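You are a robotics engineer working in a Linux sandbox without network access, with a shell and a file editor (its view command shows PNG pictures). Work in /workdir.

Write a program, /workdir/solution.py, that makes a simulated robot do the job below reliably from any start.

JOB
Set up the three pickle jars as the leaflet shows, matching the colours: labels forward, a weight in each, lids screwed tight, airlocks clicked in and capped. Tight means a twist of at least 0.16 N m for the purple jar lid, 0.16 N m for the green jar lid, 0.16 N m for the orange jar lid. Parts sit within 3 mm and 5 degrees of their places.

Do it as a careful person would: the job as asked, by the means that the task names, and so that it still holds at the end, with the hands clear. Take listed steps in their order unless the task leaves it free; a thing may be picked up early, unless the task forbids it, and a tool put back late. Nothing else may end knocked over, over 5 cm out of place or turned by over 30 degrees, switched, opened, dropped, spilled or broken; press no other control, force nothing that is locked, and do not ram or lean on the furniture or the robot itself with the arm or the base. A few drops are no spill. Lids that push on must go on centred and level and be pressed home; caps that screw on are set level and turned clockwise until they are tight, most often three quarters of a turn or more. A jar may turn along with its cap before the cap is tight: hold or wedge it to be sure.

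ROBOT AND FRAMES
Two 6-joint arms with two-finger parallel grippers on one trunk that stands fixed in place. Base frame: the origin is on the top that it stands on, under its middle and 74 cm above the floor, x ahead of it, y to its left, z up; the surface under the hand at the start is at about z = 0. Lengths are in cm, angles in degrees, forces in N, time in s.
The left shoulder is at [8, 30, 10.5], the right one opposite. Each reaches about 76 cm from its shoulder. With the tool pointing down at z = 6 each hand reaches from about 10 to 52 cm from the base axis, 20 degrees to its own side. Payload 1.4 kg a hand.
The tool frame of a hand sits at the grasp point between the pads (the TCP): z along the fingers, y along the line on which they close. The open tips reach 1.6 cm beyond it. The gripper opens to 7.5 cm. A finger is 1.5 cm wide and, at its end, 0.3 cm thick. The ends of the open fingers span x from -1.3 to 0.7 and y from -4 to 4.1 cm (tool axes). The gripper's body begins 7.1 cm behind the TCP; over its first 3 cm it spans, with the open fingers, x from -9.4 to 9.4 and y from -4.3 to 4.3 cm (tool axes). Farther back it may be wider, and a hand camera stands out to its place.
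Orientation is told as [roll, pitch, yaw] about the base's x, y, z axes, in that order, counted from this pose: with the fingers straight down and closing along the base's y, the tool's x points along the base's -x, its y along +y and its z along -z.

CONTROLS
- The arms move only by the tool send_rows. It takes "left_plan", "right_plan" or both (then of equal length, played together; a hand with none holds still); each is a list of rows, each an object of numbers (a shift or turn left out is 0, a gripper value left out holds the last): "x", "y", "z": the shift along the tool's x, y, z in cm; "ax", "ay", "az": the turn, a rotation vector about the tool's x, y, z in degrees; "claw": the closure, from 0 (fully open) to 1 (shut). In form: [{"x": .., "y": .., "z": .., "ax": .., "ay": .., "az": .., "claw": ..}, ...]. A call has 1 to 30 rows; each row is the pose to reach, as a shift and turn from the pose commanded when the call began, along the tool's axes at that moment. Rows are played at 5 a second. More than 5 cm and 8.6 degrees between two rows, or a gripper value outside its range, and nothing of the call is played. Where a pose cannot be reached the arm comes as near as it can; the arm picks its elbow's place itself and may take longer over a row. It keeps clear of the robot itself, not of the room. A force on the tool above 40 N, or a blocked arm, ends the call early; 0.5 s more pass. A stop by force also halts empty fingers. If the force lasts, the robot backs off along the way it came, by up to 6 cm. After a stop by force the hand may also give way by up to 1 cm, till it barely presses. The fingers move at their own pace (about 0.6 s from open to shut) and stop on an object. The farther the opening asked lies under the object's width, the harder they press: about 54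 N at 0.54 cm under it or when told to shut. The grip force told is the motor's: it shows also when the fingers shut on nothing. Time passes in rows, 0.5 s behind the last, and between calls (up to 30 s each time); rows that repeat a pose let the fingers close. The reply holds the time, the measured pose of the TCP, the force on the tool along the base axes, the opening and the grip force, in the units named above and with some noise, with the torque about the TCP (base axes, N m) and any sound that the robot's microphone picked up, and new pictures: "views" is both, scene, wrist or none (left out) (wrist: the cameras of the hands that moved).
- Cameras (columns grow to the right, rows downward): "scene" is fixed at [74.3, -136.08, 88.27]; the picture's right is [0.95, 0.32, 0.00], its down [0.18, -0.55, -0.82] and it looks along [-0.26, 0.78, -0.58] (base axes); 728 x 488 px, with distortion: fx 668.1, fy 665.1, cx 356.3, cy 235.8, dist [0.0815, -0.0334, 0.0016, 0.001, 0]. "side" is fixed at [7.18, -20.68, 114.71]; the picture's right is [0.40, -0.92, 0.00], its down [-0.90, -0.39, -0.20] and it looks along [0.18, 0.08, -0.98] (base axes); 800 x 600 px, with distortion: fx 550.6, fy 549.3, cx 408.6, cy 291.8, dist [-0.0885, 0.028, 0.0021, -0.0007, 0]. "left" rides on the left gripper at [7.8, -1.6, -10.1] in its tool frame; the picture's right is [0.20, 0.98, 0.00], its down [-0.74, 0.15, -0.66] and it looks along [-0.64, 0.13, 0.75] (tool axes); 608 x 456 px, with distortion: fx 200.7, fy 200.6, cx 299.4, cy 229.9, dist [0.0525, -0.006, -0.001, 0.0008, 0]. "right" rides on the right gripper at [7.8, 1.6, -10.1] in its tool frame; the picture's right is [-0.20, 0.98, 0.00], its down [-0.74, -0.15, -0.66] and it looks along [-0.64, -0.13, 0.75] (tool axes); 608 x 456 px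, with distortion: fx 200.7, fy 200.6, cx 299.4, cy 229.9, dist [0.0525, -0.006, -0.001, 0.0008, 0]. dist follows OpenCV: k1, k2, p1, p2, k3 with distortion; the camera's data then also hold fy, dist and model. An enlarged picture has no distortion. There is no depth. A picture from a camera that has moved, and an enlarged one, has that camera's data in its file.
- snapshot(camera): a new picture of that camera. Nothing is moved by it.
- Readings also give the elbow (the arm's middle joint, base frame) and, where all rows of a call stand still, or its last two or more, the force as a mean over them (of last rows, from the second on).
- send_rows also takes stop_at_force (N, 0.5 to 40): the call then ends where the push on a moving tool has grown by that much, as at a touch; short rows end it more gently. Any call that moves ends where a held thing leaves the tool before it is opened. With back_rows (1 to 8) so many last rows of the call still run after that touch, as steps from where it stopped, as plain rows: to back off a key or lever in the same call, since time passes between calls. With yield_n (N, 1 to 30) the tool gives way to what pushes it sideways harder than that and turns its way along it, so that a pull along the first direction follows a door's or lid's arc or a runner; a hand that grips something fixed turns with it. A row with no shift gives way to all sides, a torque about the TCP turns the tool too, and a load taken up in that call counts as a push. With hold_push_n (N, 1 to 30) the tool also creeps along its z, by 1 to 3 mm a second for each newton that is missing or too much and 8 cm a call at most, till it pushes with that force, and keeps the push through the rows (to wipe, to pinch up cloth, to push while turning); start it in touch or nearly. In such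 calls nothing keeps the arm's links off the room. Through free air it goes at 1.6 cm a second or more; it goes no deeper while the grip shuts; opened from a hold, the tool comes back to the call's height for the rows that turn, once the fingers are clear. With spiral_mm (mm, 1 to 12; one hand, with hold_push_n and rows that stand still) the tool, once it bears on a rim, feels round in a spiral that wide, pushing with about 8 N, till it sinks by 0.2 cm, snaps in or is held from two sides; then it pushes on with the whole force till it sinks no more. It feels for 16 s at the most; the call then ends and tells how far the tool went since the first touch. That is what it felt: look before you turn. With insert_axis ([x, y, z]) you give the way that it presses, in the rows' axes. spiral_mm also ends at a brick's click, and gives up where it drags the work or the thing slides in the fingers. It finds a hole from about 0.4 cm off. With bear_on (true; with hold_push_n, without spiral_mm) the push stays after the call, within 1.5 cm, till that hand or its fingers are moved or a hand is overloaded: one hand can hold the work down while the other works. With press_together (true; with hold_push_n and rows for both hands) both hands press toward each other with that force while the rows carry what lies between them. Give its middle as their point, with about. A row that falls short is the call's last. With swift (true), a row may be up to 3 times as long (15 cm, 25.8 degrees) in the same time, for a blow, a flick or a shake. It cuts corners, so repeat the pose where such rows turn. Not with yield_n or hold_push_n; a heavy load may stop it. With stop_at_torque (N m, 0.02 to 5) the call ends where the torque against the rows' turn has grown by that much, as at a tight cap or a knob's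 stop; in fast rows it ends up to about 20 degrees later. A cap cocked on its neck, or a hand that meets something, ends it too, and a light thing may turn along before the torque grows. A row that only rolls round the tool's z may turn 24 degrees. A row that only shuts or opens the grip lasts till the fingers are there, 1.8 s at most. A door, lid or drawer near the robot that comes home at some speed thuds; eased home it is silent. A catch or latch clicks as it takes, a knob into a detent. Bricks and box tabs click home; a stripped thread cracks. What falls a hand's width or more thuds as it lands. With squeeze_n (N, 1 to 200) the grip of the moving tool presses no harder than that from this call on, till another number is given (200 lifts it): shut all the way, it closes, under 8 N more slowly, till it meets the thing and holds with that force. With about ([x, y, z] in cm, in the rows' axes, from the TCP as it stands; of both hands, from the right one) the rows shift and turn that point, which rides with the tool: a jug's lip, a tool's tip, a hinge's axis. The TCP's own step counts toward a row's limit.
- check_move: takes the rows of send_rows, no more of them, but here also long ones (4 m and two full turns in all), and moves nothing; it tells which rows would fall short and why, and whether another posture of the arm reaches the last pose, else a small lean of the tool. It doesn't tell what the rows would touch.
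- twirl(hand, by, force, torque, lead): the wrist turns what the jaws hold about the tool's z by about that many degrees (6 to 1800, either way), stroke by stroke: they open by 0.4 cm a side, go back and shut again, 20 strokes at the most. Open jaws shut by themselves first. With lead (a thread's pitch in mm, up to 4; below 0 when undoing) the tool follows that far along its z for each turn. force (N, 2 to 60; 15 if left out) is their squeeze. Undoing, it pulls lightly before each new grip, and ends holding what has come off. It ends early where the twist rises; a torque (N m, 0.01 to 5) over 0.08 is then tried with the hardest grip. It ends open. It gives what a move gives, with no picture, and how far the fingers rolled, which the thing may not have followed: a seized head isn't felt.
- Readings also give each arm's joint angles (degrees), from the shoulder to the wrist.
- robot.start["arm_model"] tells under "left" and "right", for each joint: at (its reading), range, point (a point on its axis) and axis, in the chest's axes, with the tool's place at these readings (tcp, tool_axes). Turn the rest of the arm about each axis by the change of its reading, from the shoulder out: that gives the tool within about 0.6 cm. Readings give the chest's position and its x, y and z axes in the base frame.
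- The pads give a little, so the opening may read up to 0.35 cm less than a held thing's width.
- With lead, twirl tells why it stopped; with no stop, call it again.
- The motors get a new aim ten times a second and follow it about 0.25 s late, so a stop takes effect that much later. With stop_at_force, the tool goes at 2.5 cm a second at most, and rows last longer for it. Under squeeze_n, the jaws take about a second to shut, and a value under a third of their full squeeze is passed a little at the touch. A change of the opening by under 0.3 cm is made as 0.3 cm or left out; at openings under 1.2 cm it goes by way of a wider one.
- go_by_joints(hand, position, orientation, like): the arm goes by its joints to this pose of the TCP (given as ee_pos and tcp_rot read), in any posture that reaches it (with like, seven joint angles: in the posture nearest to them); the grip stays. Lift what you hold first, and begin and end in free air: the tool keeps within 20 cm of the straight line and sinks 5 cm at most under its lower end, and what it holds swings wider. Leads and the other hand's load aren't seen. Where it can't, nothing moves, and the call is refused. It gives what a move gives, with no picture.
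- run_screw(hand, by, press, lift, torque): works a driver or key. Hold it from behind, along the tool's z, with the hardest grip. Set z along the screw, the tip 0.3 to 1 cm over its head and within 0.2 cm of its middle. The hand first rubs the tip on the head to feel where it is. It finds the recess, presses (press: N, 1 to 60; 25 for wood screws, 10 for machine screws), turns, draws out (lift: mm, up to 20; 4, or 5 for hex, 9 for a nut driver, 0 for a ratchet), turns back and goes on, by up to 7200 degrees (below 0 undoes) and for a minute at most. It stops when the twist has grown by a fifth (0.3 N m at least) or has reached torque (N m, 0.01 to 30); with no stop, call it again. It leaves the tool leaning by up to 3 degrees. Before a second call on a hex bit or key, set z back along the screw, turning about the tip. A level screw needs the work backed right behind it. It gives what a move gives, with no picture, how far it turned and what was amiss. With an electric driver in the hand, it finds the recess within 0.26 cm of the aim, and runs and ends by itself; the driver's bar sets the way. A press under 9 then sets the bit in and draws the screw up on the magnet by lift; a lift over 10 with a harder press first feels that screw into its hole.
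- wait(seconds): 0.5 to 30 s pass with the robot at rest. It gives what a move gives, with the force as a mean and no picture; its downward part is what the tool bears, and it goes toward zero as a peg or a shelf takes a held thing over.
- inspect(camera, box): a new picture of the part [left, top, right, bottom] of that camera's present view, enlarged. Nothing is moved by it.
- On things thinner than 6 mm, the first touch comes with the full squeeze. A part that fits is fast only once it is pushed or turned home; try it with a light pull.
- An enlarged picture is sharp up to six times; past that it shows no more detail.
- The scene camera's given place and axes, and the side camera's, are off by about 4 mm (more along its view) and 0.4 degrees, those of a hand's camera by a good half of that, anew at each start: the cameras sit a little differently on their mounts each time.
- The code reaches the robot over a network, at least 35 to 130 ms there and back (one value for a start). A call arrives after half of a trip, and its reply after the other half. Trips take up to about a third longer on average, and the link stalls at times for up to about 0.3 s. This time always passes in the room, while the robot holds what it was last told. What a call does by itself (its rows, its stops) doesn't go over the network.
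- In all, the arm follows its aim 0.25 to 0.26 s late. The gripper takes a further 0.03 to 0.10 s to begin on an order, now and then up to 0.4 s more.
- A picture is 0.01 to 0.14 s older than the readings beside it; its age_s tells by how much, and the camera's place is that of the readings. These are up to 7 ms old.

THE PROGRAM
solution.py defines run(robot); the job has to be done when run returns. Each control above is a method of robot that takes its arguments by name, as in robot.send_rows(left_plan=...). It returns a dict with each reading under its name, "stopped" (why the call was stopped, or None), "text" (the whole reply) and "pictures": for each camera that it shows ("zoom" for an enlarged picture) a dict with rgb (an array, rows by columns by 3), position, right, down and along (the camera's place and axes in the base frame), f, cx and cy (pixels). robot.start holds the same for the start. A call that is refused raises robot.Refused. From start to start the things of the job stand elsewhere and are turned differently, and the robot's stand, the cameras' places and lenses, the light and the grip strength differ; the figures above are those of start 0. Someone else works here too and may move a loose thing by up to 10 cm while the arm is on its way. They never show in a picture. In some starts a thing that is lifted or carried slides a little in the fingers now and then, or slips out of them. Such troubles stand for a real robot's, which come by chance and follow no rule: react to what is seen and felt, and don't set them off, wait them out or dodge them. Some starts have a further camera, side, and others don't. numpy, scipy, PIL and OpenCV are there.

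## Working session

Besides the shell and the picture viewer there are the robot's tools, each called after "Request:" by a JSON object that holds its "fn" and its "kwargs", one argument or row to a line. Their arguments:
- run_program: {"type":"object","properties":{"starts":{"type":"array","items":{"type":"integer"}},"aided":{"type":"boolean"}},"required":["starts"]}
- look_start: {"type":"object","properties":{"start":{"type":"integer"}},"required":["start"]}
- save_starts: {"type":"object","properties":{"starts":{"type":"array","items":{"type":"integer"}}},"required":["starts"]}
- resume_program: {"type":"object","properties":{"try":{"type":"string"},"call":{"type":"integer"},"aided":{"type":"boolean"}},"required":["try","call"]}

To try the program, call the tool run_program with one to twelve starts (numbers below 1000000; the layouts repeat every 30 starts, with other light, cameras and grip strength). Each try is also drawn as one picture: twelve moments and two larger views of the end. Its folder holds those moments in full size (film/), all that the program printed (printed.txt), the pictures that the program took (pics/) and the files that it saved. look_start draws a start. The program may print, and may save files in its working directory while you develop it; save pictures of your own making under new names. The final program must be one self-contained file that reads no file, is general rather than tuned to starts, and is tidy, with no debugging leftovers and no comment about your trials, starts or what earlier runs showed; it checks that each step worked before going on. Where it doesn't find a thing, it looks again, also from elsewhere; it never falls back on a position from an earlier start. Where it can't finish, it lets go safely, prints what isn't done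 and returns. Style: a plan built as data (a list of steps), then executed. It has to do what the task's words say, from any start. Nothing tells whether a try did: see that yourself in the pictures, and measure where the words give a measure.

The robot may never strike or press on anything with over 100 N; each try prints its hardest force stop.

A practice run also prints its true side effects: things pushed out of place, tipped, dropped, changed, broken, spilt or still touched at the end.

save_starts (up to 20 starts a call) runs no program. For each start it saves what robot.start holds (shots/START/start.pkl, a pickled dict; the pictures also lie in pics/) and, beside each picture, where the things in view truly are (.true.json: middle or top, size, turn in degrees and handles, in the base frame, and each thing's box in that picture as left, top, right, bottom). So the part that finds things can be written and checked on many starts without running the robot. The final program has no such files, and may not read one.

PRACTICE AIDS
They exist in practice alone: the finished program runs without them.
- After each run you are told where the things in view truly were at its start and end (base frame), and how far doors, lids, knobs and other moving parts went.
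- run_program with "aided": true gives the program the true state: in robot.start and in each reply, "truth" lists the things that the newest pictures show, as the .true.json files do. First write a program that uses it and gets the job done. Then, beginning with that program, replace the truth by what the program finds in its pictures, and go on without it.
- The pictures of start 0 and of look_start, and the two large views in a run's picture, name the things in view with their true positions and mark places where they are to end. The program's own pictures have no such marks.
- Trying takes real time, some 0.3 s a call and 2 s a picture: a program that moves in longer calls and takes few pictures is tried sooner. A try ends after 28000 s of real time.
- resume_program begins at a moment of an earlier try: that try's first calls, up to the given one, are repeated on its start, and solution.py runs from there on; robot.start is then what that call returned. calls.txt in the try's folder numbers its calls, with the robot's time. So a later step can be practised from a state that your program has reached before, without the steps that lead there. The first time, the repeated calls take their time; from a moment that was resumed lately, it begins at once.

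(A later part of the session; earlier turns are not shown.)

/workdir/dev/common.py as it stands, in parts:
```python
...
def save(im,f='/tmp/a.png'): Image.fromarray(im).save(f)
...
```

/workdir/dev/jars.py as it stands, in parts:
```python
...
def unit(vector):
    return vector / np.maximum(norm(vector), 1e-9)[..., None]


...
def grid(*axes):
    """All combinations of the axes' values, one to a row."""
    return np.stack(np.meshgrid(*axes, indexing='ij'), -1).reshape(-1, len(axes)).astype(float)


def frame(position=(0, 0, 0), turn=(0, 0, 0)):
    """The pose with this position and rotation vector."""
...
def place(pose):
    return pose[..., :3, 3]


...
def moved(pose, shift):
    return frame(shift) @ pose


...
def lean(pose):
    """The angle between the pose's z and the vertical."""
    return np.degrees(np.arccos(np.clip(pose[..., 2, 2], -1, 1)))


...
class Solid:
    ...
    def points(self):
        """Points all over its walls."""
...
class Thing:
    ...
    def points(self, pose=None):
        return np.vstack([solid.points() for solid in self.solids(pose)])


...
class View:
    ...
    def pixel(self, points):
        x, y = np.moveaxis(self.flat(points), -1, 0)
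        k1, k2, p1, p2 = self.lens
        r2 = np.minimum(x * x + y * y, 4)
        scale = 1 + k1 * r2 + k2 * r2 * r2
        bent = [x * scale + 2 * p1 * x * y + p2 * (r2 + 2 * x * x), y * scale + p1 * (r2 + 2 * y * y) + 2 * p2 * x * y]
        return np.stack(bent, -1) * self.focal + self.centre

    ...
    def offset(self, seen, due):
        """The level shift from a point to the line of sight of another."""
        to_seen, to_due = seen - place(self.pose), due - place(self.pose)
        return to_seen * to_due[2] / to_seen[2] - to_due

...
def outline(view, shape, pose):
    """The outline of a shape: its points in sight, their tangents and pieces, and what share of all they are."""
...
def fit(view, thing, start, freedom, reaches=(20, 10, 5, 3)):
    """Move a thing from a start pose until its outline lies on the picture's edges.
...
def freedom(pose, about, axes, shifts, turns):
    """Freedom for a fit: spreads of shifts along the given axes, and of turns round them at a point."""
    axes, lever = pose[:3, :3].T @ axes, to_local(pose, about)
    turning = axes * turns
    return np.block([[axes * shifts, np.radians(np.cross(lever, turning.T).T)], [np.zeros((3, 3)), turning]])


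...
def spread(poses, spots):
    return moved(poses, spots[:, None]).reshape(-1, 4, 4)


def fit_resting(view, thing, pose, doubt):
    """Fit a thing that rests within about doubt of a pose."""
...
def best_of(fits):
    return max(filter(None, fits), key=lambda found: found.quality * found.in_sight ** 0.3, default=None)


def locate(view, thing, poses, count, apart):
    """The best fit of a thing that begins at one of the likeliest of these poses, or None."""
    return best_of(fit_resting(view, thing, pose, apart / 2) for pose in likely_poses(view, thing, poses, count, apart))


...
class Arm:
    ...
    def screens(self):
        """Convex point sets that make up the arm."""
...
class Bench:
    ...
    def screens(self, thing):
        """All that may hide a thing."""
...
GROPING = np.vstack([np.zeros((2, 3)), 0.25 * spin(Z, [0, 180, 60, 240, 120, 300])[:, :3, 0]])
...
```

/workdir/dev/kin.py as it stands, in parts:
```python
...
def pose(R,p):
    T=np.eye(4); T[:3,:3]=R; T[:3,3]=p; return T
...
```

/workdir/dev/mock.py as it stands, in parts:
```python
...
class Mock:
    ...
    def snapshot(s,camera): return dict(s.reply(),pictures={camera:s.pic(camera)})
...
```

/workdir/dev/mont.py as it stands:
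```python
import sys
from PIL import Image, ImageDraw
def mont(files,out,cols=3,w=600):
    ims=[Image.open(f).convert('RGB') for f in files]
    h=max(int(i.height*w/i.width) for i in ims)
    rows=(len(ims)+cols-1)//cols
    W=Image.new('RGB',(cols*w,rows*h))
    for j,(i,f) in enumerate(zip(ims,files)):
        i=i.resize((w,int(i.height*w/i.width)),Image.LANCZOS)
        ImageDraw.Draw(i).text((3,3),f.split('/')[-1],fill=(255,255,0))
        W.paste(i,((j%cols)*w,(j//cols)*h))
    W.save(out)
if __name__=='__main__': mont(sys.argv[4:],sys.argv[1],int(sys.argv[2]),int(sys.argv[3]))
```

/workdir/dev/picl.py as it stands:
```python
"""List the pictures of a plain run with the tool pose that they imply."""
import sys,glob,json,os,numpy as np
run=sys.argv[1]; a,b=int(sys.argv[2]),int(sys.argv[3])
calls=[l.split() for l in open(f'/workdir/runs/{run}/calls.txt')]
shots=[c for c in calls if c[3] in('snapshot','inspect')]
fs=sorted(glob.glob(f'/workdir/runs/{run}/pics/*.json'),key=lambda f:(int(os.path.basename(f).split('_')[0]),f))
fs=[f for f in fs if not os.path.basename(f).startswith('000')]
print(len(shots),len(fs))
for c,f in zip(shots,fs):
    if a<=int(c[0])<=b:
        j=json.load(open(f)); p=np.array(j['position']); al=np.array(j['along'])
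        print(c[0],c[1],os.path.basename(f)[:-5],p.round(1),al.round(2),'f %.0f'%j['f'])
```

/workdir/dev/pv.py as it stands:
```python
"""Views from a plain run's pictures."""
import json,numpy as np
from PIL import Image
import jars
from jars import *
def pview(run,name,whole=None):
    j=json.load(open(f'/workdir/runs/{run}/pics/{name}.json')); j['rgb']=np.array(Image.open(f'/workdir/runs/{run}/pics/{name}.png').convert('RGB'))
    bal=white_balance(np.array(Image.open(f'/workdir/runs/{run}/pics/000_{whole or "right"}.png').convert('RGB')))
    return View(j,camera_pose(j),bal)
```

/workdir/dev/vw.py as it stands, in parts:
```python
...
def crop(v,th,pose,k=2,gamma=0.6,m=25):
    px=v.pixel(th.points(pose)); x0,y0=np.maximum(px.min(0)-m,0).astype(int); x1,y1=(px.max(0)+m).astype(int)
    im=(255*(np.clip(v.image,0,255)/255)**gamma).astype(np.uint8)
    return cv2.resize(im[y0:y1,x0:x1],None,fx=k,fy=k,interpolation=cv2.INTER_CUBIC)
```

View /workdir/runs/047_start207/film.png

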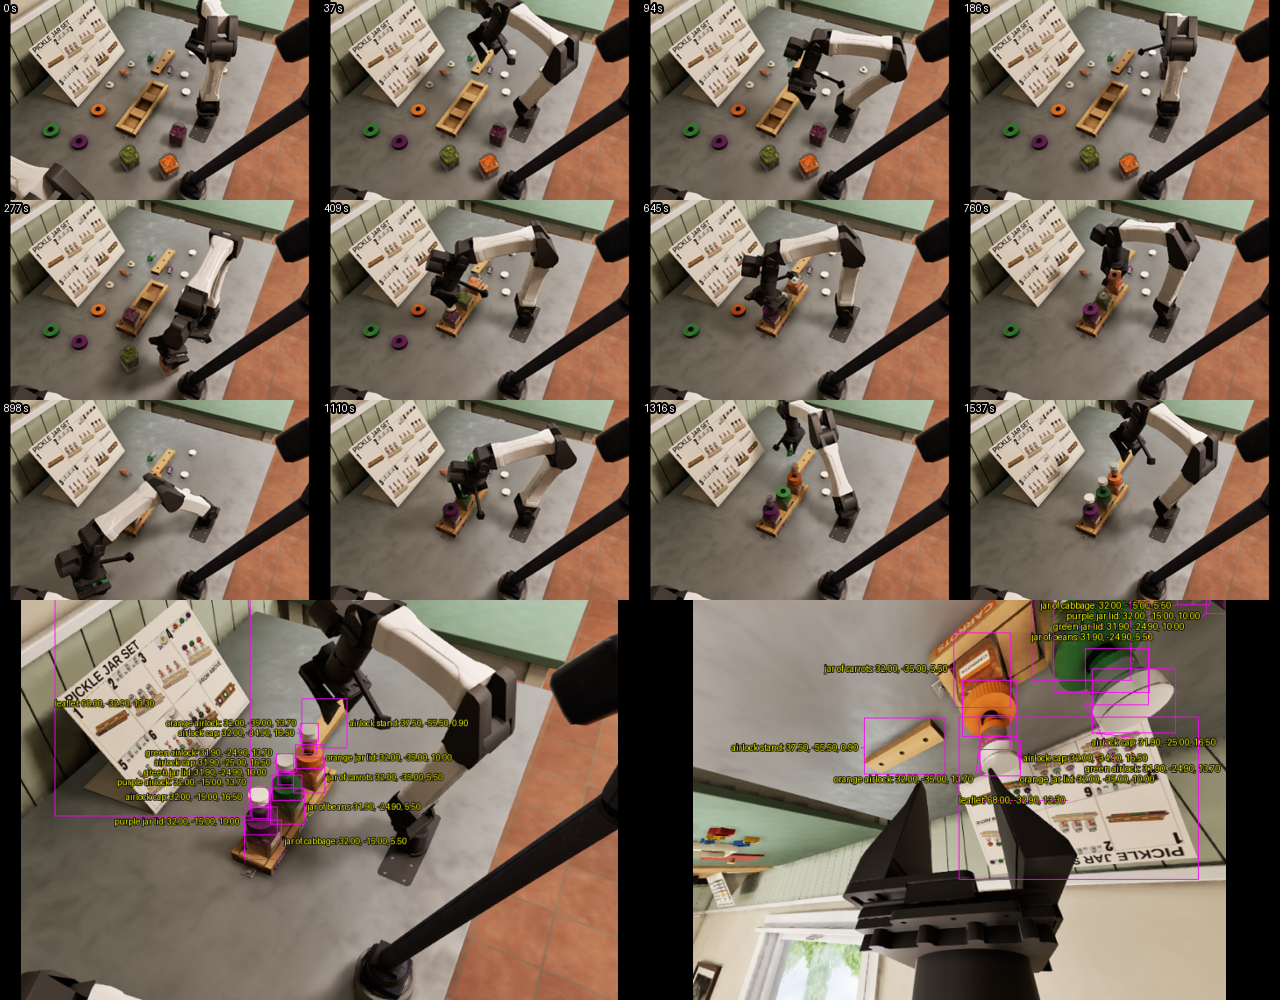

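```bash
cd /workdir/dev; sed -n '800,812p' ../runs/047_start200/calls.txt; python picl.py 047_start200 560 1255 | awk '{print}' | head -220
```

```text
800 1222.8 s send_rows
801 1224.5 s send_rows
802 1226.1 s send_rows
803 1231.6 s send_rows
804 1232.6 s send_rows
805 1233.5 s send_rows
806 1236.2 s send_rows
807 1241.6 s send_rows
808 1243.3 s send_rows
809 1245.0 s send_rows
810 1250.4 s send_rows
811 1251.2 s send_rows
812 1252.0 s send_rows
450 450
560 838.3 604_zoom [ 34.4 -24.   19.8] [ 0.91  0.02 -0.42] f 1007
561 839.1 605_side [ 31.   -1.8 145.8] [ 0.02 -0.11 -0.99] f 607
562 839.8 606_zoom [ 31.   -1.8 145.8] [ 0.02 -0.11 -0.99] f 3561
563 840.2 607_scene [-21.   32.3  67.8] [ 0.56 -0.52 -0.64] f 594
566 845.4 610_zoom [ 18.7 -28.9  13.2] [ 0.91 -0.13 -0.38] f 678
569 847.5 613_zoom [ 18.6 -29.3  13. ] [ 0.91 -0.14 -0.38] f 904
574 854.9 618_zoom [ 18.7 -29.4  11.4] [ 0.92 -0.13 -0.38] f 799
576 858.9 620_zoom [ 28.8 -19.6  21.4] [ 0.88  0.26 -0.41] f 814
577 859.3 621_right [ 28.8 -19.6  21.4] [ 0.88  0.26 -0.41] f 201
580 861.7 624_zoom [ 28.8 -19.6  19.7] [ 0.88  0.26 -0.4 ] f 814
581 862.1 625_right [ 28.8 -19.6  19.7] [ 0.88  0.26 -0.4 ] f 201
582 862.3 626_zoom [ 28.8 -19.6  19.7] [ 0.88  0.26 -0.4 ] f 814
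594 876.4 638_zoom [ 29.  -19.6  20.2] [ 0.88  0.27 -0.39] f 910
596 877.8 640_zoom [ 27.6 -19.1  20. ] [ 0.89  0.19 -0.42] f 998
597 878.3 641_zoom [ 27.6 -19.1  20. ] [ 0.89  0.19 -0.42] f 998
598 879.1 642_side [ 31.   -1.8 145.8] [ 0.02 -0.11 -0.99] f 607
599 879.8 643_scene [-21.   32.3  67.8] [ 0.56 -0.52 -0.64] f 594
602 884.8 646_zoom [ 22.4 -27.2  13.5] [ 0.58  0.71 -0.39] f 650
605 887.0 649_zoom [ 22.5 -27.3  13. ] [ 0.58  0.72 -0.39] f 885
611 895.3 655_zoom [ 22.8 -27.3  11.5] [ 0.58  0.72 -0.39] f 779
613 899.2 657_zoom [ 22.5 -14.3  21.5] [ 0.81  0.41 -0.42] f 787
614 899.7 658_right [ 22.5 -14.3  21.5] [ 0.81  0.41 -0.42] f 201
616 901.1 660_zoom [ 22.6 -14.   20.4] [ 0.8   0.4  -0.44] f 794
617 901.5 661_right [ 22.6 -14.   20.4] [ 0.8   0.4  -0.44] f 201
618 901.7 662_zoom [ 22.6 -14.   20.4] [ 0.8   0.4  -0.44] f 787
630 915.3 674_zoom [ 22.8 -14.   21. ] [ 0.8   0.4  -0.44] f 904
634 927.3 679_zoom [24.6 -0.1 20.1] [ 0.59 -0.71 -0.4 ] f 956
635 927.8 680_zoom [24.6 -0.1 20.1] [ 0.59 -0.71 -0.4 ] f 959
636 928.4 681_left [24.6 -0.1 20.1] [ 0.59 -0.71 -0.4 ] f 201
650 945.4 695_zoom [25.2 -1.3 21.1] [ 0.59 -0.71 -0.4 ] f 879
651 946.2 696_side [ 31.   -1.8 145.8] [ 0.02 -0.11 -0.99] f 607
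652 946.9 697_scene [-21.   32.3  67.8] [ 0.56 -0.52 -0.64] f 594
658 961.5 703_zoom [30.  -3.1 14. ] [ 0.64  0.55 -0.53] f 573
660 963.2 705_zoom [30.4 -3.3 14. ] [ 0.64  0.55 -0.53] f 724
665 970.6 710_zoom [30.4 -3.4 12.9] [ 0.64  0.55 -0.54] f 649
667 977.2 712_zoom [ 36.5 -22.8  22.2] [ 0.84 -0.06 -0.53] f 677
668 978.2 713_right [ 36.5 -22.8  22.2] [ 0.84 -0.06 -0.53] f 201
669 978.4 714_zoom [ 36.5 -22.8  22.2] [ 0.84 -0.06 -0.53] f 685
671 980.2 716_zoom [ 36.6 -22.5  20.8] [ 0.85 -0.07 -0.53] f 677
672 981.1 717_right [ 36.6 -22.4  20.8] [ 0.85 -0.07 -0.53] f 201
673 981.3 718_zoom [ 36.6 -22.4  20.8] [ 0.85 -0.07 -0.53] f 663
677 984.4 722_zoom [ 36.6 -22.6  20.8] [ 0.84 -0.06 -0.53] f 677
689 998.7 735_zoom [ 36.5 -22.5  23.3] [ 0.85 -0.06 -0.53] f 764
691 1001.2 737_zoom [ 34.8 -24.   21.9] [ 0.88  0.02 -0.47] f 825
754 1149.2 802_right [ 41.1 -33.1  21.8] [ 0.49  0.74 -0.46] f 201
755 1149.4 803_zoom [ 41.1 -33.1  21.8] [ 0.49  0.74 -0.46] f 724
756 1150.3 804_side [ 31.   -1.8 145.8] [ 0.02 -0.11 -0.99] f 607
757 1150.9 805_scene [-21.   32.3  67.8] [ 0.56 -0.52 -0.64] f 594
760 1156.5 808_zoom [  9.6 -20.3  14.1] [ 0.84  0.02 -0.54] f 630
761 1157.3 809_zoom [  9.6 -20.3  14.1] [ 0.84  0.02 -0.54] f 774
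766 1164.6 814_zoom [  9.7 -20.2  13. ] [ 0.84  0.03 -0.54] f 682
768 1169.8 816_zoom [ 29.6 -19.1  22.2] [ 0.82  0.22 -0.53] f 677
769 1170.7 817_right [ 29.6 -19.1  22.2] [ 0.82  0.22 -0.53] f 201
770 1170.9 818_zoom [ 29.6 -19.1  22.2] [ 0.82  0.22 -0.53] f 689
772 1172.9 820_zoom [ 29.8 -19.3  20.8] [ 0.82  0.23 -0.53] f 672
773 1173.8 821_right [ 29.8 -19.3  20.8] [ 0.82  0.23 -0.53] f 201
774 1174.0 822_zoom [ 29.8 -19.3  20.8] [ 0.82  0.23 -0.53] f 667
777 1176.4 825_zoom [ 29.9 -19.2  20.7] [ 0.82  0.24 -0.53] f 672
787 1188.0 835_zoom [ 29.9 -19.2  23.1] [ 0.82  0.24 -0.52] f 742
789 1190.0 837_zoom [ 27.9 -19.1  22. ] [ 0.86  0.18 -0.47] f 834
843 1323.9 893_right [ 36.7 -26.9  21.7] [ 0.28  0.84 -0.47] f 201
844 1324.1 894_zoom [ 36.7 -26.9  21.7] [ 0.28  0.84 -0.47] f 729
845 1325.1 895_side [ 31.   -1.8 145.8] [ 0.02 -0.11 -0.99] f 607
846 1325.7 896_scene [-21.   32.3  67.8] [ 0.56 -0.52 -0.64] f 594
849 1333.3 899_zoom [18.4  6.1 14.1] [ 0.41  0.74 -0.54] f 576
851 1335.2 901_zoom [18.6  6.2 14.4] [ 0.42  0.74 -0.53] f 742
856 1342.5 906_zoom [18.8  6.3 13.3] [ 0.41  0.74 -0.53] f 645
859 1349.2 909_zoom [ 23.4 -13.4  22. ] [ 0.77  0.36 -0.53] f 649
860 1350.2 910_right [ 23.4 -13.4  22. ] [ 0.77  0.36 -0.53] f 201
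861 1350.4 911_zoom [ 23.4 -13.4  22. ] [ 0.77  0.36 -0.53] f 674
865 1354.0 915_zoom [ 23.5 -13.6  20.9] [ 0.76  0.37 -0.54] f 649
866 1355.0 916_right [ 23.5 -13.6  20.9] [ 0.76  0.37 -0.54] f 201
867 1355.2 917_zoom [ 23.5 -13.6  20.9] [ 0.76  0.37 -0.54] f 656
868 1356.0 918_zoom [ 23.5 -13.6  20.9] [ 0.76  0.37 -0.54] f 649
876 1367.1 926_zoom [ 23.6 -13.5  23.5] [ 0.76  0.37 -0.54] f 737
880 1378.5 930_zoom [24.7 -0.4 22.1] [ 0.58 -0.69 -0.43] f 788
937 1513.2 989_left [ 21.7 -12.5  21.6] [ 0.87  0.16 -0.46] f 201
938 1513.4 990_zoom [ 21.7 -12.5  21.6] [ 0.87  0.16 -0.46] f 725
943 1525.2 995_zoom [ 32.1 -15.6  16.3] [ 0.87 -0.48 -0.14] f 847
945 1531.7 997_zoom [ 36.  -36.4  16.5] [ 0.7   0.7  -0.14] f 848
947 1536.6 999_zoom [ 30.2 -24.5  16.3] [ 0.99  0.03 -0.13] f 865
949 1541.8 1001_zoom [23.5 -6.8 18.6] [ 0.85 -0.51 -0.15] f 897
951 1549.7 1003_zoom [ 31.8 -31.5  16.4] [ 0.52  0.84 -0.16] f 865
953 1557.4 1006_zoom [16.3 -4.9 16.4] [ 0.95 -0.26 -0.15] f 847
956 1565.9 1009_zoom [ 29.  -25.8  16.3] [ 0.28  0.95 -0.14] f 853
958 1571.4 1011_zoom [ 18.3 -17.9  16.3] [ 0.86  0.5  -0.13] f 865
959 1572.9 1012_side [ 31.   -1.8 145.8] [ 0.02 -0.11 -0.99] f 607
963 1583.4 1016_zoom [ 50.5 -47.1  19.3] [-0.28 -0.14 -0.95] f 568
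966 1586.0 1019_zoom [ 50.2 -46.2  19.4] [-0.27 -0.21 -0.94] f 715
972 1594.5 1025_zoom [ 49.9 -45.8  17.6] [-0.26 -0.24 -0.94] f 513
975 1603.4 1028_zoom [ 33.8 -22.9  14.6] [ 0.93 -0.06  0.37] f 537
977 1605.6 1030_right [ 34.  -23.   15.5] [ 0.92 -0.06  0.38] f 201
978 1605.8 1031_zoom [ 34.  -23.   15.5] [ 0.92 -0.06  0.38] f 683
982 1610.0 1035_zoom [ 33.9 -22.7  13.1] [ 0.93 -0.06  0.36] f 540
983 1611.1 1036_right [ 33.9 -22.7  13.1] [ 0.93 -0.06  0.36] f 201
984 1611.3 1037_zoom [ 33.9 -22.7  13.1] [ 0.93 -0.06  0.36] f 713
986 1612.9 1039_zoom [ 34.  -22.7  13. ] [ 0.93 -0.06  0.36] f 540
995 1622.6 1048_zoom [ 34.2 -22.6  16.2] [ 0.93 -0.06  0.36] f 456
997 1628.5 1050_zoom [ 34.7 -23.9  27.1] [ 0.89  0.02 -0.46] f 814
1016 1655.9 1070_side [ 31.   -1.8 145.8] [ 0.02 -0.11 -0.99] f 607
1017 1656.2 1071_scene [-21.   32.3  67.8] [ 0.56 -0.52 -0.64] f 594
1019 1678.9 1073_zoom [ 44.9 -61.6   8.9] [ 0.97  0.23 -0.09] f 498
1022 1681.6 1076_zoom [ 44.6 -61.8   9.4] [ 0.97  0.21 -0.12] f 654
1027 1689.4 1081_zoom [ 44.5 -62.1   8. ] [ 0.97  0.21 -0.12] f 792
1031 1703.6 1085_zoom [19.4  6.6  7.6] [ 0.61  0.78 -0.12] f 785
1038 1713.3 1092_zoom [19.3  6.9  9.4] [ 0.61  0.78 -0.11] f 467
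1039 1714.2 1093_side [ 31.   -1.8 145.8] [ 0.02 -0.11 -0.99] f 607
1043 1727.3 1097_zoom [28.  13.1 19.1] [ 0.09  0.35 -0.93] f 585
1045 1729.0 1099_zoom [27.9 12.8 19.1] [ 0.08  0.35 -0.93] f 721
1051 1737.4 1105_zoom [28.2 12.4 17.5] [ 0.07  0.36 -0.93] f 519
1053 1745.2 1108_zoom [34.2 -4.7 15.4] [ 0.39 -0.85  0.36] f 540
1055 1747.2 1110_left [34.3 -4.8 15.8] [ 0.38 -0.85  0.37] f 201
1056 1747.3 1111_zoom [34.3 -4.8 15.8] [ 0.38 -0.85  0.37] f 680
1058 1749.9 1113_zoom [34.5 -4.7 13.8] [ 0.37 -0.86  0.35] f 540
1059 1751.0 1114_left [34.5 -4.7 13.8] [ 0.37 -0.86  0.35] f 201
1060 1751.2 1115_zoom [34.5 -4.7 13.8] [ 0.37 -0.86  0.35] f 709
1063 1753.7 1118_zoom [34.7 -4.9 13.4] [ 0.37 -0.85  0.37] f 537
1073 1764.1 1128_zoom [34.7 -4.8 16.6] [ 0.37 -0.86  0.36] f 474
1078 1776.3 1133_zoom [ 28.5 -18.6  28. ] [ 0.83  0.16 -0.53] f 841
1096 1801.4 1151_side [ 31.   -1.8 145.8] [ 0.02 -0.11 -0.99] f 607
1098 1807.5 1153_zoom [ 17.  -35.4  18.9] [ 0.35  0.04 -0.93] f 592
1100 1809.3 1155_zoom [ 16.6 -35.3  18.9] [ 0.38  0.04 -0.92] f 738
1105 1817.2 1160_zoom [ 16.4 -34.8  17.1] [ 0.41 -0.   -0.91] f 519
1107 1823.4 1162_zoom [19.4 -8.2 14.6] [ 0.94 -0.07  0.34] f 540
1109 1825.5 1164_right [19.5 -8.1 15.3] [ 0.93 -0.07  0.35] f 201
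1110 1825.7 1165_zoom [19.5 -8.1 15.3] [ 0.93 -0.07  0.35] f 706
1113 1829.1 1168_zoom [19.8 -8.1 13.4] [ 0.94 -0.08  0.33] f 534
1114 1830.2 1169_right [19.8 -8.1 13.4] [ 0.94 -0.08  0.33] f 201
1115 1830.4 1170_zoom [19.8 -8.1 13.4] [ 0.94 -0.08  0.33] f 682
1116 1831.3 1171_zoom [19.8 -8.1 13.4] [ 0.94 -0.08  0.33] f 534
1124 1840.0 1180_zoom [19.7 -7.9 16.6] [ 0.94 -0.08  0.34] f 451
1126 1845.1 1182_zoom [ 22.9 -15.1  28. ] [ 0.73  0.42 -0.54] f 814
1143 1869.6 1199_side [ 31.   -1.8 145.8] [ 0.02 -0.11 -0.99] f 607
1146 1875.9 1202_zoom [28.   3.8 12. ] [ 0.58  0.72 -0.39] f 656
1148 1877.5 1204_zoom [28.3  3.2 12.3] [ 0.58  0.72 -0.38] f 890
1154 1885.8 1210_zoom [28.7  3.2 11.2] [ 0.57  0.73 -0.38] f 814
1156 1892.7 1212_zoom [ 35.4 -22.8  27.4] [ 0.92 -0.05 -0.4 ] f 843
1157 1893.2 1213_right [ 35.4 -22.8  27.4] [ 0.92 -0.05 -0.4 ] f 201
1158 1893.4 1214_zoom [ 35.4 -22.8  27.4] [ 0.92 -0.05 -0.4 ] f 769
1161 1896.1 1217_zoom [ 35.2 -22.8  25.7] [ 0.92 -0.06 -0.38] f 851
1162 1896.5 1218_right [ 35.2 -22.8  25.7] [ 0.92 -0.06 -0.38] f 201
1163 1896.7 1219_zoom [ 35.2 -22.8  25.7] [ 0.92 -0.06 -0.38] f 767
1165 1898.1 1221_zoom [ 35.3 -22.6  25.6] [ 0.92 -0.07 -0.38] f 851
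1174 1908.1 1230_zoom [ 35.3 -22.7  27.6] [ 0.93 -0.06 -0.37] f 910
1175 1908.8 1231_side [ 31.   -1.8 145.8] [ 0.02 -0.11 -0.99] f 607
1176 1909.0 1232_scene [-21.   32.3  67.8] [ 0.56 -0.52 -0.64] f 594
1178 1913.4 1234_zoom [ 46.9 -36.   13.2] [ 0.84 -0.29 -0.46] f 685
1182 1916.7 1238_zoom [ 46.9 -36.6  12.7] [ 0.85 -0.29 -0.45] f 896
1188 1925.0 1244_zoom [ 46.9 -36.6  11.7] [ 0.84 -0.29 -0.45] f 804
1191 1931.8 1247_zoom [ 29.1 -19.4  27.5] [ 0.86  0.25 -0.45] f 835
1192 1932.4 1248_right [ 29.1 -19.4  27.5] [ 0.86  0.25 -0.45] f 201
1193 1932.6 1249_zoom [ 29.1 -19.4  27.5] [ 0.86  0.25 -0.45] f 797
1196 1935.3 1252_zoom [ 29.1 -19.3  26.2] [ 0.85  0.24 -0.46] f 835
1197 1935.9 1253_right [ 29.1 -19.3  26.2] [ 0.85  0.24 -0.46] f 201
1198 1936.1 1254_zoom [ 29.1 -19.3  26.2] [ 0.85  0.24 -0.46] f 801
1203 1940.2 1259_zoom [ 29.4 -19.2  26.8] [ 0.83  0.24 -0.5 ] f 827
1217 1954.9 1273_zoom [ 29.4 -19.5  28.7] [ 0.84  0.24 -0.49] f 937
1218 1955.6 1274_side [ 31.   -1.8 145.8] [ 0.02 -0.11 -0.99] f 607
1221 1961.3 1277_zoom [ 52.7 -16.3  10. ] [ 0.93 -0.3  -0.21] f 643
1224 1963.6 1280_zoom [ 52.6 -17.    9.7] [ 0.93 -0.3  -0.22] f 890
1230 1972.2 1286_zoom [ 52.7 -16.9   9.1] [ 0.93 -0.3  -0.21] f 890
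1232 1978.4 1288_zoom [ 21.7 -14.8  25. ] [ 0.87  0.44 -0.23] f 900
1233 1978.9 1289_right [ 21.7 -14.8  25. ] [ 0.87  0.44 -0.23] f 201
1234 1979.0 1290_zoom [ 21.7 -14.8  25. ] [ 0.87  0.44 -0.23] f 665
1237 1981.8 1293_zoom [ 22.  -14.6  24.6] [ 0.85  0.43 -0.3 ] f 867
1238 1982.4 1294_right [ 22.  -14.6  24.6] [ 0.85  0.43 -0.3 ] f 201
1239 1982.5 1295_zoom [ 22.  -14.6  24.6] [ 0.85  0.43 -0.3 ] f 720
1241 1984.2 1297_zoom [ 21.4 -14.9  23.2] [ 0.87  0.45 -0.2 ] f 916
1252 1996.6 1308_zoom [ 21.6 -14.7  25.8] [ 0.87  0.43 -0.25] f 897
1254 2000.8 1310_side [ 31.   -1.8 145.8] [ 0.02 -0.11 -0.99] f 607
1255 2001.6 1311_scene [-21.   32.3  67.8] [ 0.56 -0.52 -0.64] f 594
```

```bash
cd /workdir/dev; P=../runs/047_start200/pics; python mont.py /tmp/m.png 3 600 $P/999_zoom.png $P/1001_zoom.png $P/1003_zoom.png $P/1030_right.png $P/1110_left.png $P/1114_left.png $P/1164_right.png $P/1169_right.png $P/1289_right.png
```

```text
(no output)
```

View /tmp/m.png

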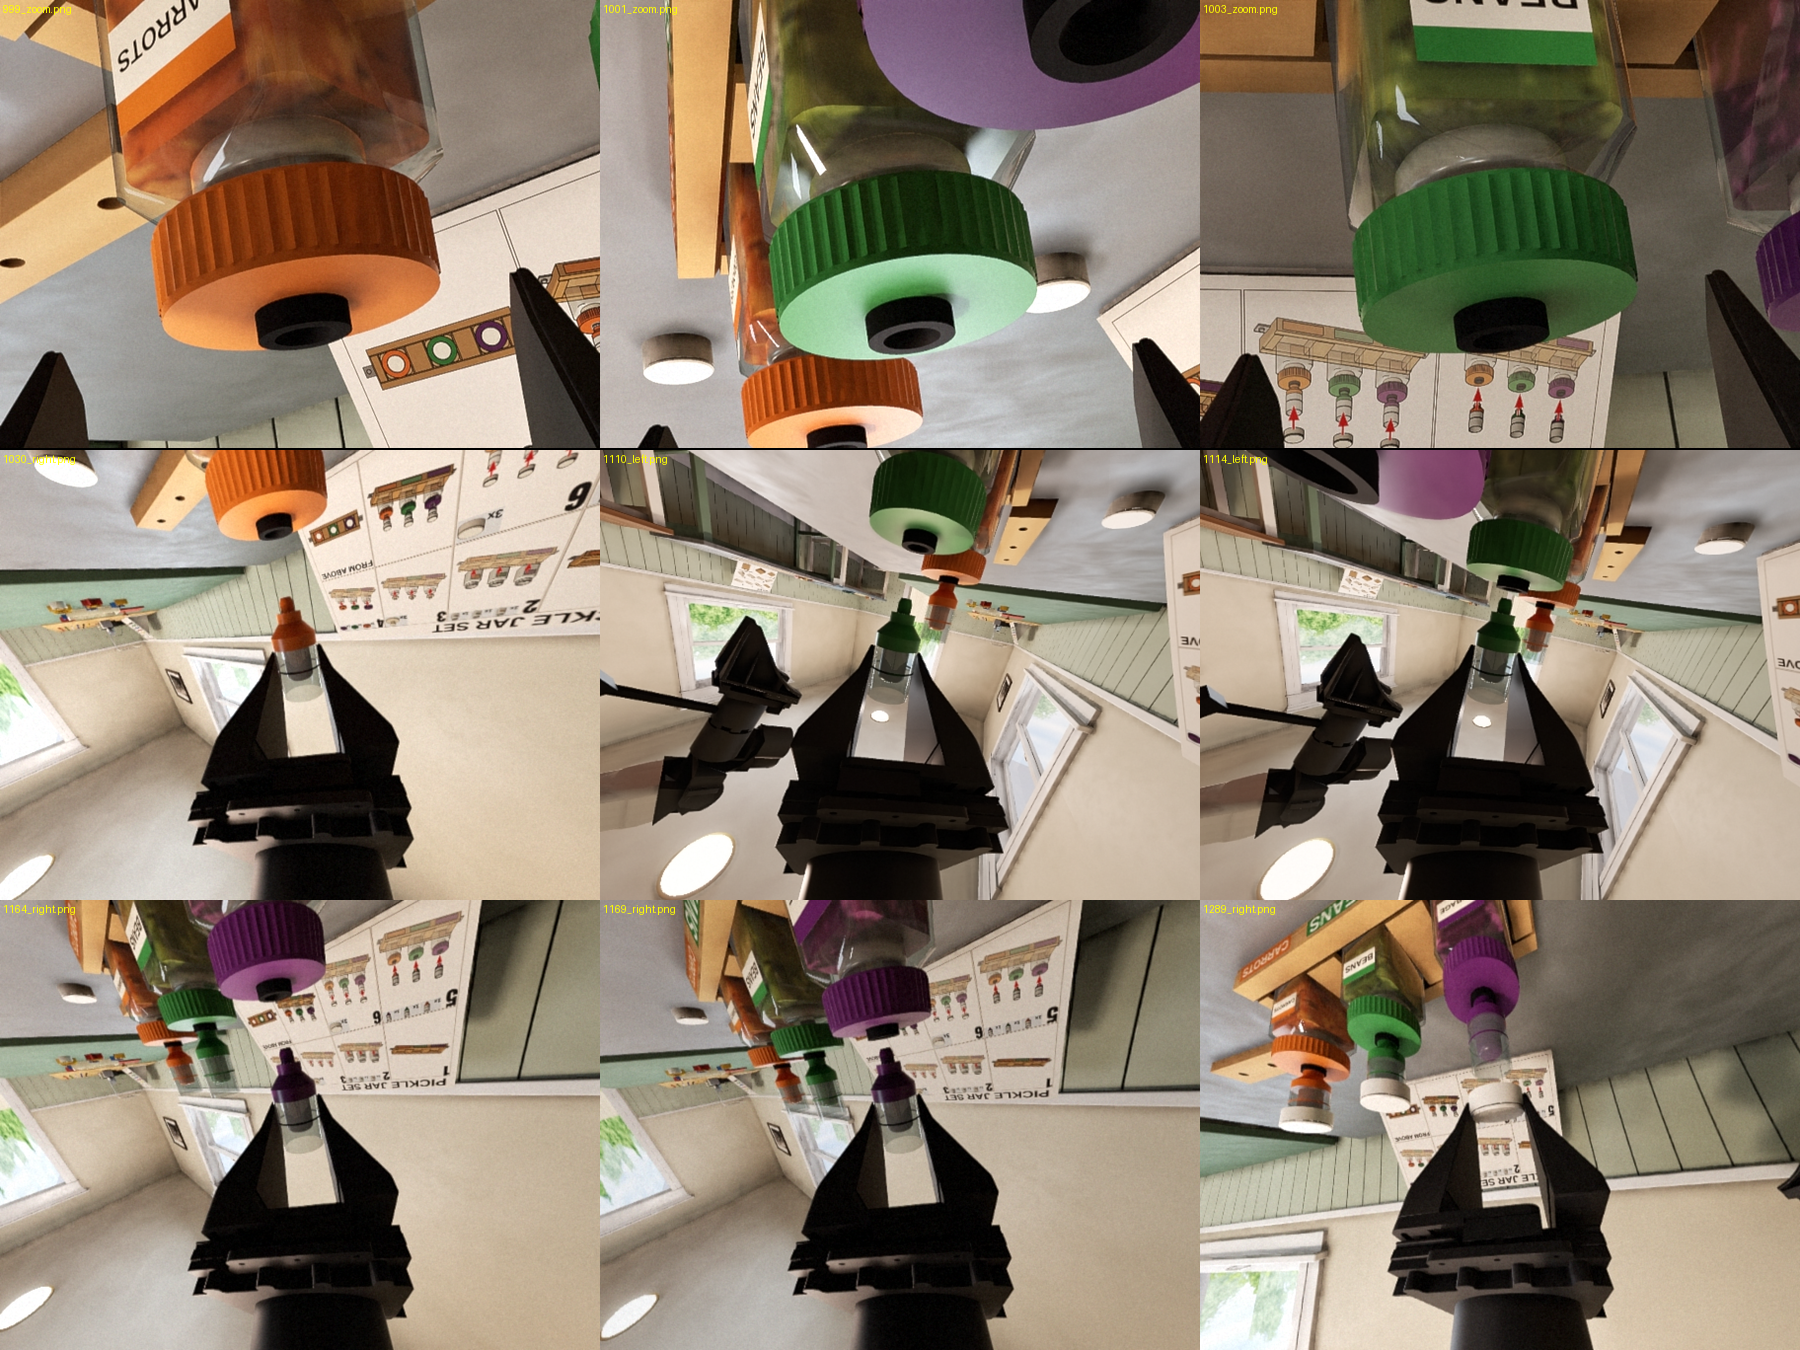

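```bash
cd /workdir/dev; cat > ul.py <<'E'
"""Offset of a weight from its lid's axis in a plain run's picture."""
import sys
from pv import *
def ul(run,name,colour,xy,hand='right',draw=None):
    view=pview(run,name,hand)
    lid=Thing('lid',colour,frame([*xy,8.8]),colour); weight=Thing('weight',None,frame([*xy,7.2]),colour)
    poses=spread(lid.pose[None],grid(np.arange(-2,2.1,.25),np.arange(-2,2.1,.25),(-.6,0,.6)))
    top=locate(view,lid,poses,5,0.5)
    top=best_of(fit_resting(view,lid,moved(frame(place(top.pose)),s),0.3) for s in GROPING[1:])
    view.screens.append(lid.points(top.pose))
    due=frame(place(top.pose)-1.6*Z)
    disc=best_of(fit(view,weight,s,freedom(s,place(s),np.eye(3),[.25,.25,.05],[.3]*3),(10,6,4,3)) for s in moved(due,GROPING[1:]))
    off=view.offset(place(disc.pose),place(due))[:2]; ray=unit((place(due)-place(view.pose))[:2])
    print(name,'lid q %.2f lean %.1f'%(top.quality,lean(top.pose)),'disc q %.2f'%disc.quality,'off',off.round(2),'along %.2f across %.2f'%(off@ray,off@[-ray[1],ray[0]]),'ray',ray.round(2))
    if draw:
        im=np.clip(view.image,0,255).astype(np.uint8).copy()
        for th,pose,c in((lid,top.pose,(255,255,0)),(weight,due,(0,255,255)),(weight,disc.pose,(255,0,0))):
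            view.screens=[lid.points(top.pose)] if th is weight else []
            for p in view.pixel(outline(view,th.shape,pose)[0]): cv2.circle(im,tuple(p.round().astype(int).tolist()),0,c,-1)
        Image.fromarray(im).save(draw)
    return off
if __name__=='__main__':
    for n,h in(('1001_zoom','right'),('1003_zoom','right'),('1114_left','left'),('1169_right','right')):
        ul('047_start200',n,'green',(40.3,-16.3),h,f'/tmp/ul_{n}.png')
E
python ul.py; python - <<'E'
from PIL import Image
a=Image.open('/workdir/runs/047_start200/pics/1114_left.png').crop((270,0,400,100)).resize((650,500),Image.LANCZOS).save('/tmp/c1.png')
a=Image.open('/workdir/runs/047_start200/pics/1169_right.png').crop((130,40,270,145)).resize((650,500),Image.LANCZOS).save('/tmp/c2.png')
E
python mont.py /tmp/m.png 2 800 /tmp/ul_1001_zoom.png /tmp/ul_1003_zoom.png /tmp/c1.png /tmp/c2.png
```

```text
1001_zoom lid q 0.42 lean 3.1 disc q 0.81 off [-0.02  0.01] along -0.02 across 0.00 ray [ 0.89 -0.45]
1003_zoom lid q 0.57 lean 1.1 disc q 0.93 off [ 0.03 -0.01] along 0.01 across -0.03 ray [0.49 0.87]
1114_left lid q 0.32 lean 2.3 disc q 0.81 off [ 0.23 -0.68] along 0.72 across -0.06 ray [ 0.4  -0.92]
1169_right lid q 0.38 lean 2.9 disc q 0.78 off [0.13 0.23] along 0.04 across 0.26 ray [ 0.94 -0.35]
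```

View /tmp/m.png

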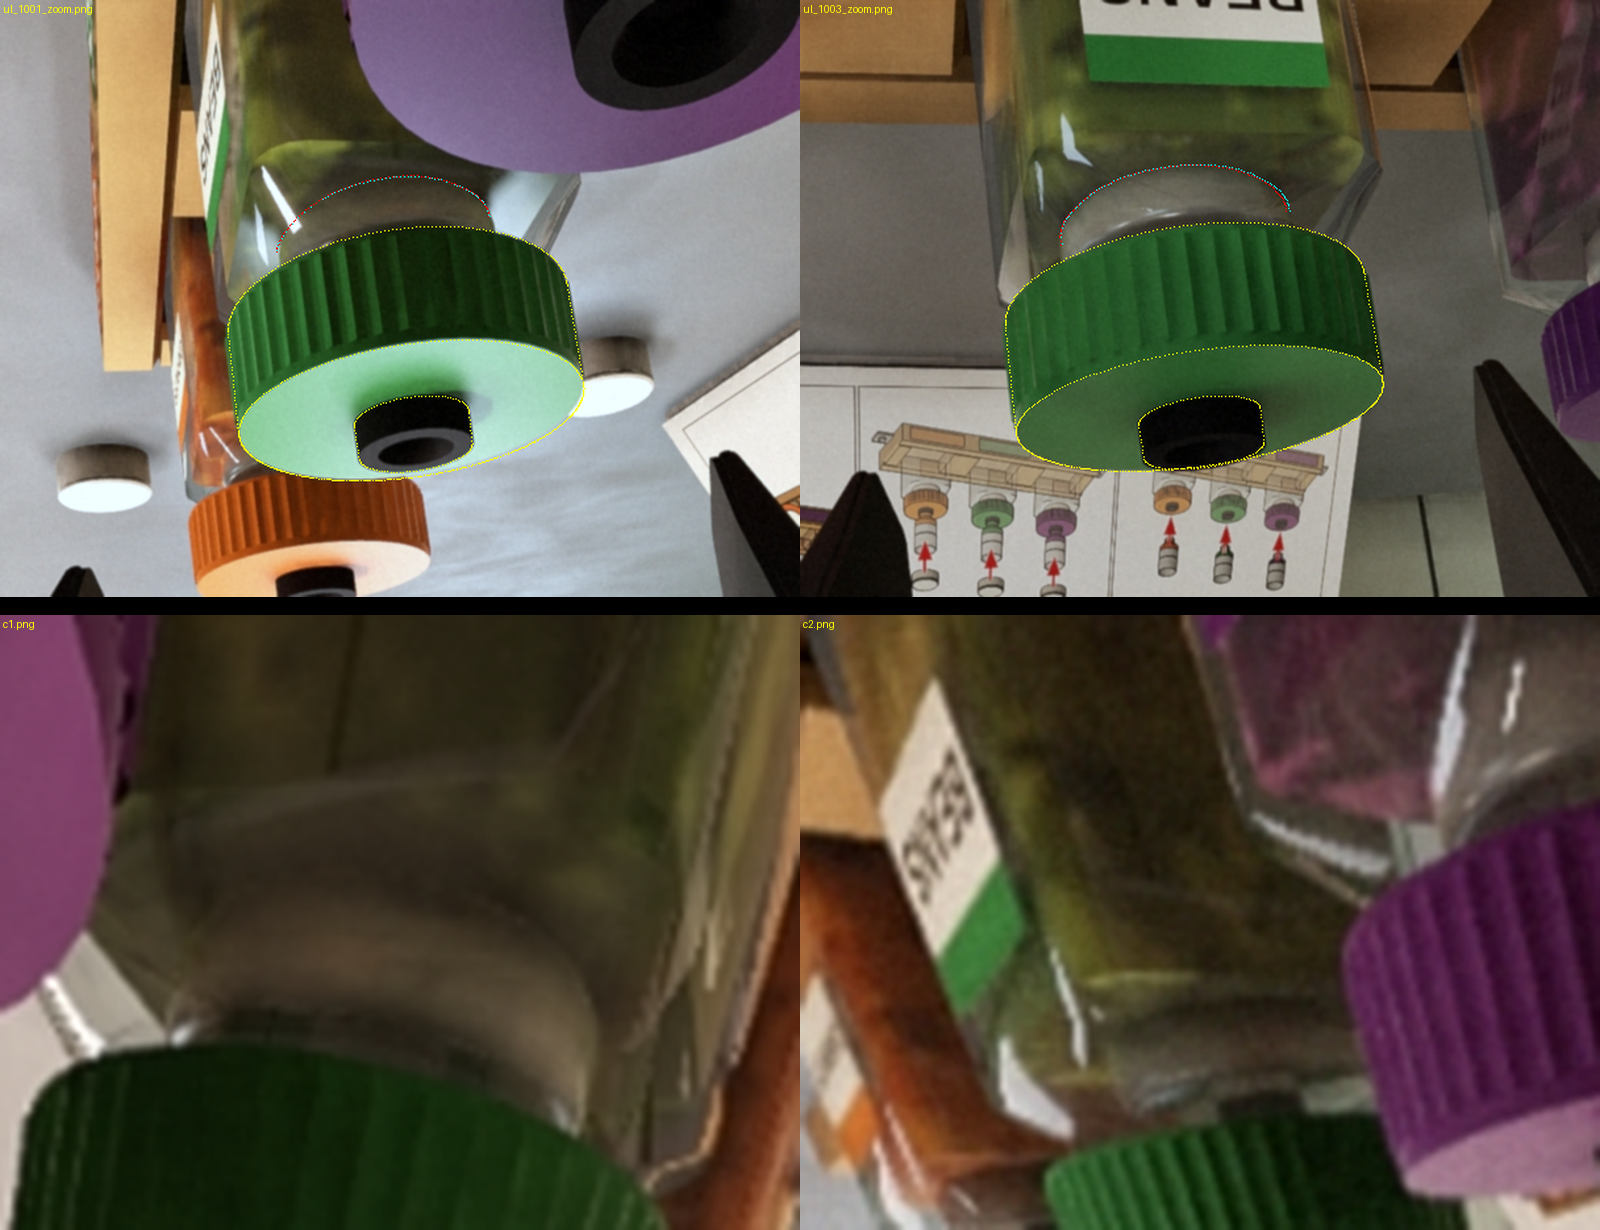

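```bash
cd /workdir; cp solution.py dev/final_047.py; cat > solution.py <<'E'
def run(robot):
    for name in ('side', 'scene', 'right', 'left'):
        try:
            reply = robot.snapshot(camera=name)
        except robot.Refused:
            continue
        print(name, [(t['name'], t.get('middle')) for t in reply.get('truth', []) if 'weight' in t['name'] or 'jar of' in t['name']])
E
sed -n '1063,1096p;1198,1218p' runs/047_start200/calls.txt | tr '\n' ';'
```

```text
1063 1753.7 s inspect;1064 1755.6 s send_rows;1065 1756.4 s send_rows;1066 1757.2 s send_rows;1067 1758.0 s send_rows;1068 1759.0 s send_rows;1069 1759.9 s send_rows;1070 1761.1 s send_rows;1071 1762.3 s send_rows;1072 1763.9 s send_rows;1073 1764.1 s inspect;1074 1771.3 s send_rows;1075 1772.1 s send_rows;1076 1772.9 s send_rows;1077 1776.2 s send_rows;1078 1776.3 s inspect;1079 1779.0 s send_rows;1080 1779.8 s send_rows;1081 1780.7 s send_rows;1082 1783.5 s send_rows;1083 1784.7 s send_rows;1084 1786.0 s send_rows;1085 1787.2 s send_rows;1086 1788.4 s send_rows;1087 1789.6 s send_rows;1088 1790.8 s send_rows;1089 1792.1 s send_rows;1090 1793.3 s send_rows;1091 1794.5 s send_rows;1092 1796.8 s send_rows;1093 1798.8 s send_rows;1094 1800.0 s send_rows;1095 1801.2 s send_rows;1096 1801.4 s snapshot;1198 1936.1 s inspect;1199 1937.5 s send_rows;1200 1938.4 s send_rows;1201 1939.2 s send_rows;1202 1940.1 s send_rows;1203 1940.2 s inspect;1204 1941.5 s send_rows;1205 1942.3 s send_rows;1206 1943.2 s send_rows;1207 1944.0 s send_rows;1208 1944.8 s send_rows;1209 1945.6 s send_rows;1210 1946.5 s send_rows;1211 1947.7 s send_rows;1212 1948.9 s send_rows;1213 1950.7 s send_rows;1214 1952.1 s send_rows;1215 1953.4 s send_rows;1216 1954.8 s send_rows;1217 1954.9 s inspect;1218 1955.6 s snapshot;
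```

Request:
{"fn": "resume_program", "kwargs": {
  "try": "047_start200",
  "call": 1096,
  "aided": true
}}

```text
start 200: the program ran to its end; ended at 1802 s after 4 calls; force stops 0; side effects: none; picture: runs/048_start200/film.png
truly, at the start (base frame, cm): jar of cabbage middle [18.5, -2.8, 4.7], turned 98.0 degrees; pickle weight middle [30.5, -30.7, 1.2], turned -124.0 degrees; airlock cap middle [81.3, -30.2, 0.8], turned -76.0 degrees; jar of beans middle [29.8, 26.2, 4.7], turned 149.0 degrees; pickle weight middle [30.2, -18.1, 1.2], turned -178.0 degrees; airlock cap middle [57.6, -39.9, 0.8], turned 152.0 degrees; jar of carrots middle [42.2, -31.9, 4.7], turned -61.0 degrees; pickle weight middle [33.7, -45.7, 1.2], turned 60.0 degrees; airlock cap middle [64.9, -20.9, 0.8], turned -179.0 degrees; purple jar lid middle [24.7, 15.0, 1.2], turned -179.0 degrees; purple airlock middle [55.3, -28.9, 1.5], turned -17.0 degrees; green jar lid middle [20.7, -20.3, 1.2], turned 75.0 degrees; green airlock middle [56.9, -58.8, 1.5], turned 21.0 degrees; orange jar lid middle [38.9, 3.3, 1.2], turned 48.0 degrees; orange airlock middle [47.9, -47.4, 1.5], turned -134.0 degrees; airlock stand middle [65.8, -33.9, 0.9], turned -45.0 degrees
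truly, at the end (base frame, cm): jar of cabbage middle [33.3, -9.2, 5.5], turned -46.0 degrees; pickle weight middle [40.2, -15.9, 8.4], turned -100.0 degrees; airlock cap middle [36.5, 12.0, 0.8], turned -21.0 degrees; jar of beans middle [40.3, -16.3, 5.5], turned -46.0 degrees; pickle weight middle [33.3, -9.1, 8.4], turned 156.0 degrees; airlock cap middle [57.6, -39.9, 0.8], turned 152.0 degrees; jar of carrots middle [47.3, -23.3, 5.5], turned -45.0 degrees; pickle weight middle [47.2, -23.4, 8.4], turned 96.0 degrees; airlock cap middle [64.9, -20.9, 0.8], turned -179.0 degrees; purple jar lid middle [33.3, -9.2, 10.0], turned 145.0 degrees; purple airlock middle [20.4, -35.3, 1.5], turned -59.0 degrees; green jar lid middle [40.3, -16.3, 10.0], turned 89.0 degrees; green airlock middle [40.3, -16.3, 13.7], turned 122.0 degrees; orange jar lid middle [47.3, -23.3, 10.0], turned -11.0 degrees; orange airlock middle [47.3, -23.3, 13.7], turned -170.0 degrees; leaflet middle [68.0, 1.5, 13.3], turned -54.0 degrees
side [('jar of cabbage', None), ('pickle weight', None), ('jar of beans', None), ('pickle weight', None), ('jar of carrots', None), ('pickle weight', None)]
scene [('jar of cabbage', None), ('pickle weight', None), ('jar of beans', None), ('pickle weight', None), ('jar of carrots', None), ('pickle weight', None)]
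right [('jar of cabbage', None), ('pickle weight', None), ('jar of beans', None), ('pickle weight', None), ('jar of carrots', None), ('pickle weight', None)]
left [('jar of cabbage', None), ('pickle weight', None), ('jar of beans', None), ('pickle weight', None), ('jar of carrots', None), ('pickle weight', None)]
```

```bash
cd /workdir; cat > solution.py <<'E'
def run(robot):
    reply = robot.snapshot(camera='scene')
    print([{k: v for k, v in t.items() if k != 'box'} for t in reply.get('truth', []) if 'weight' in t['name'] or 'green' in t['name'] or 'beans' in t['name']])
    print({k: v for k, v in robot.start.items() if k.startswith('left')})
E
```

```text
(no output)
```

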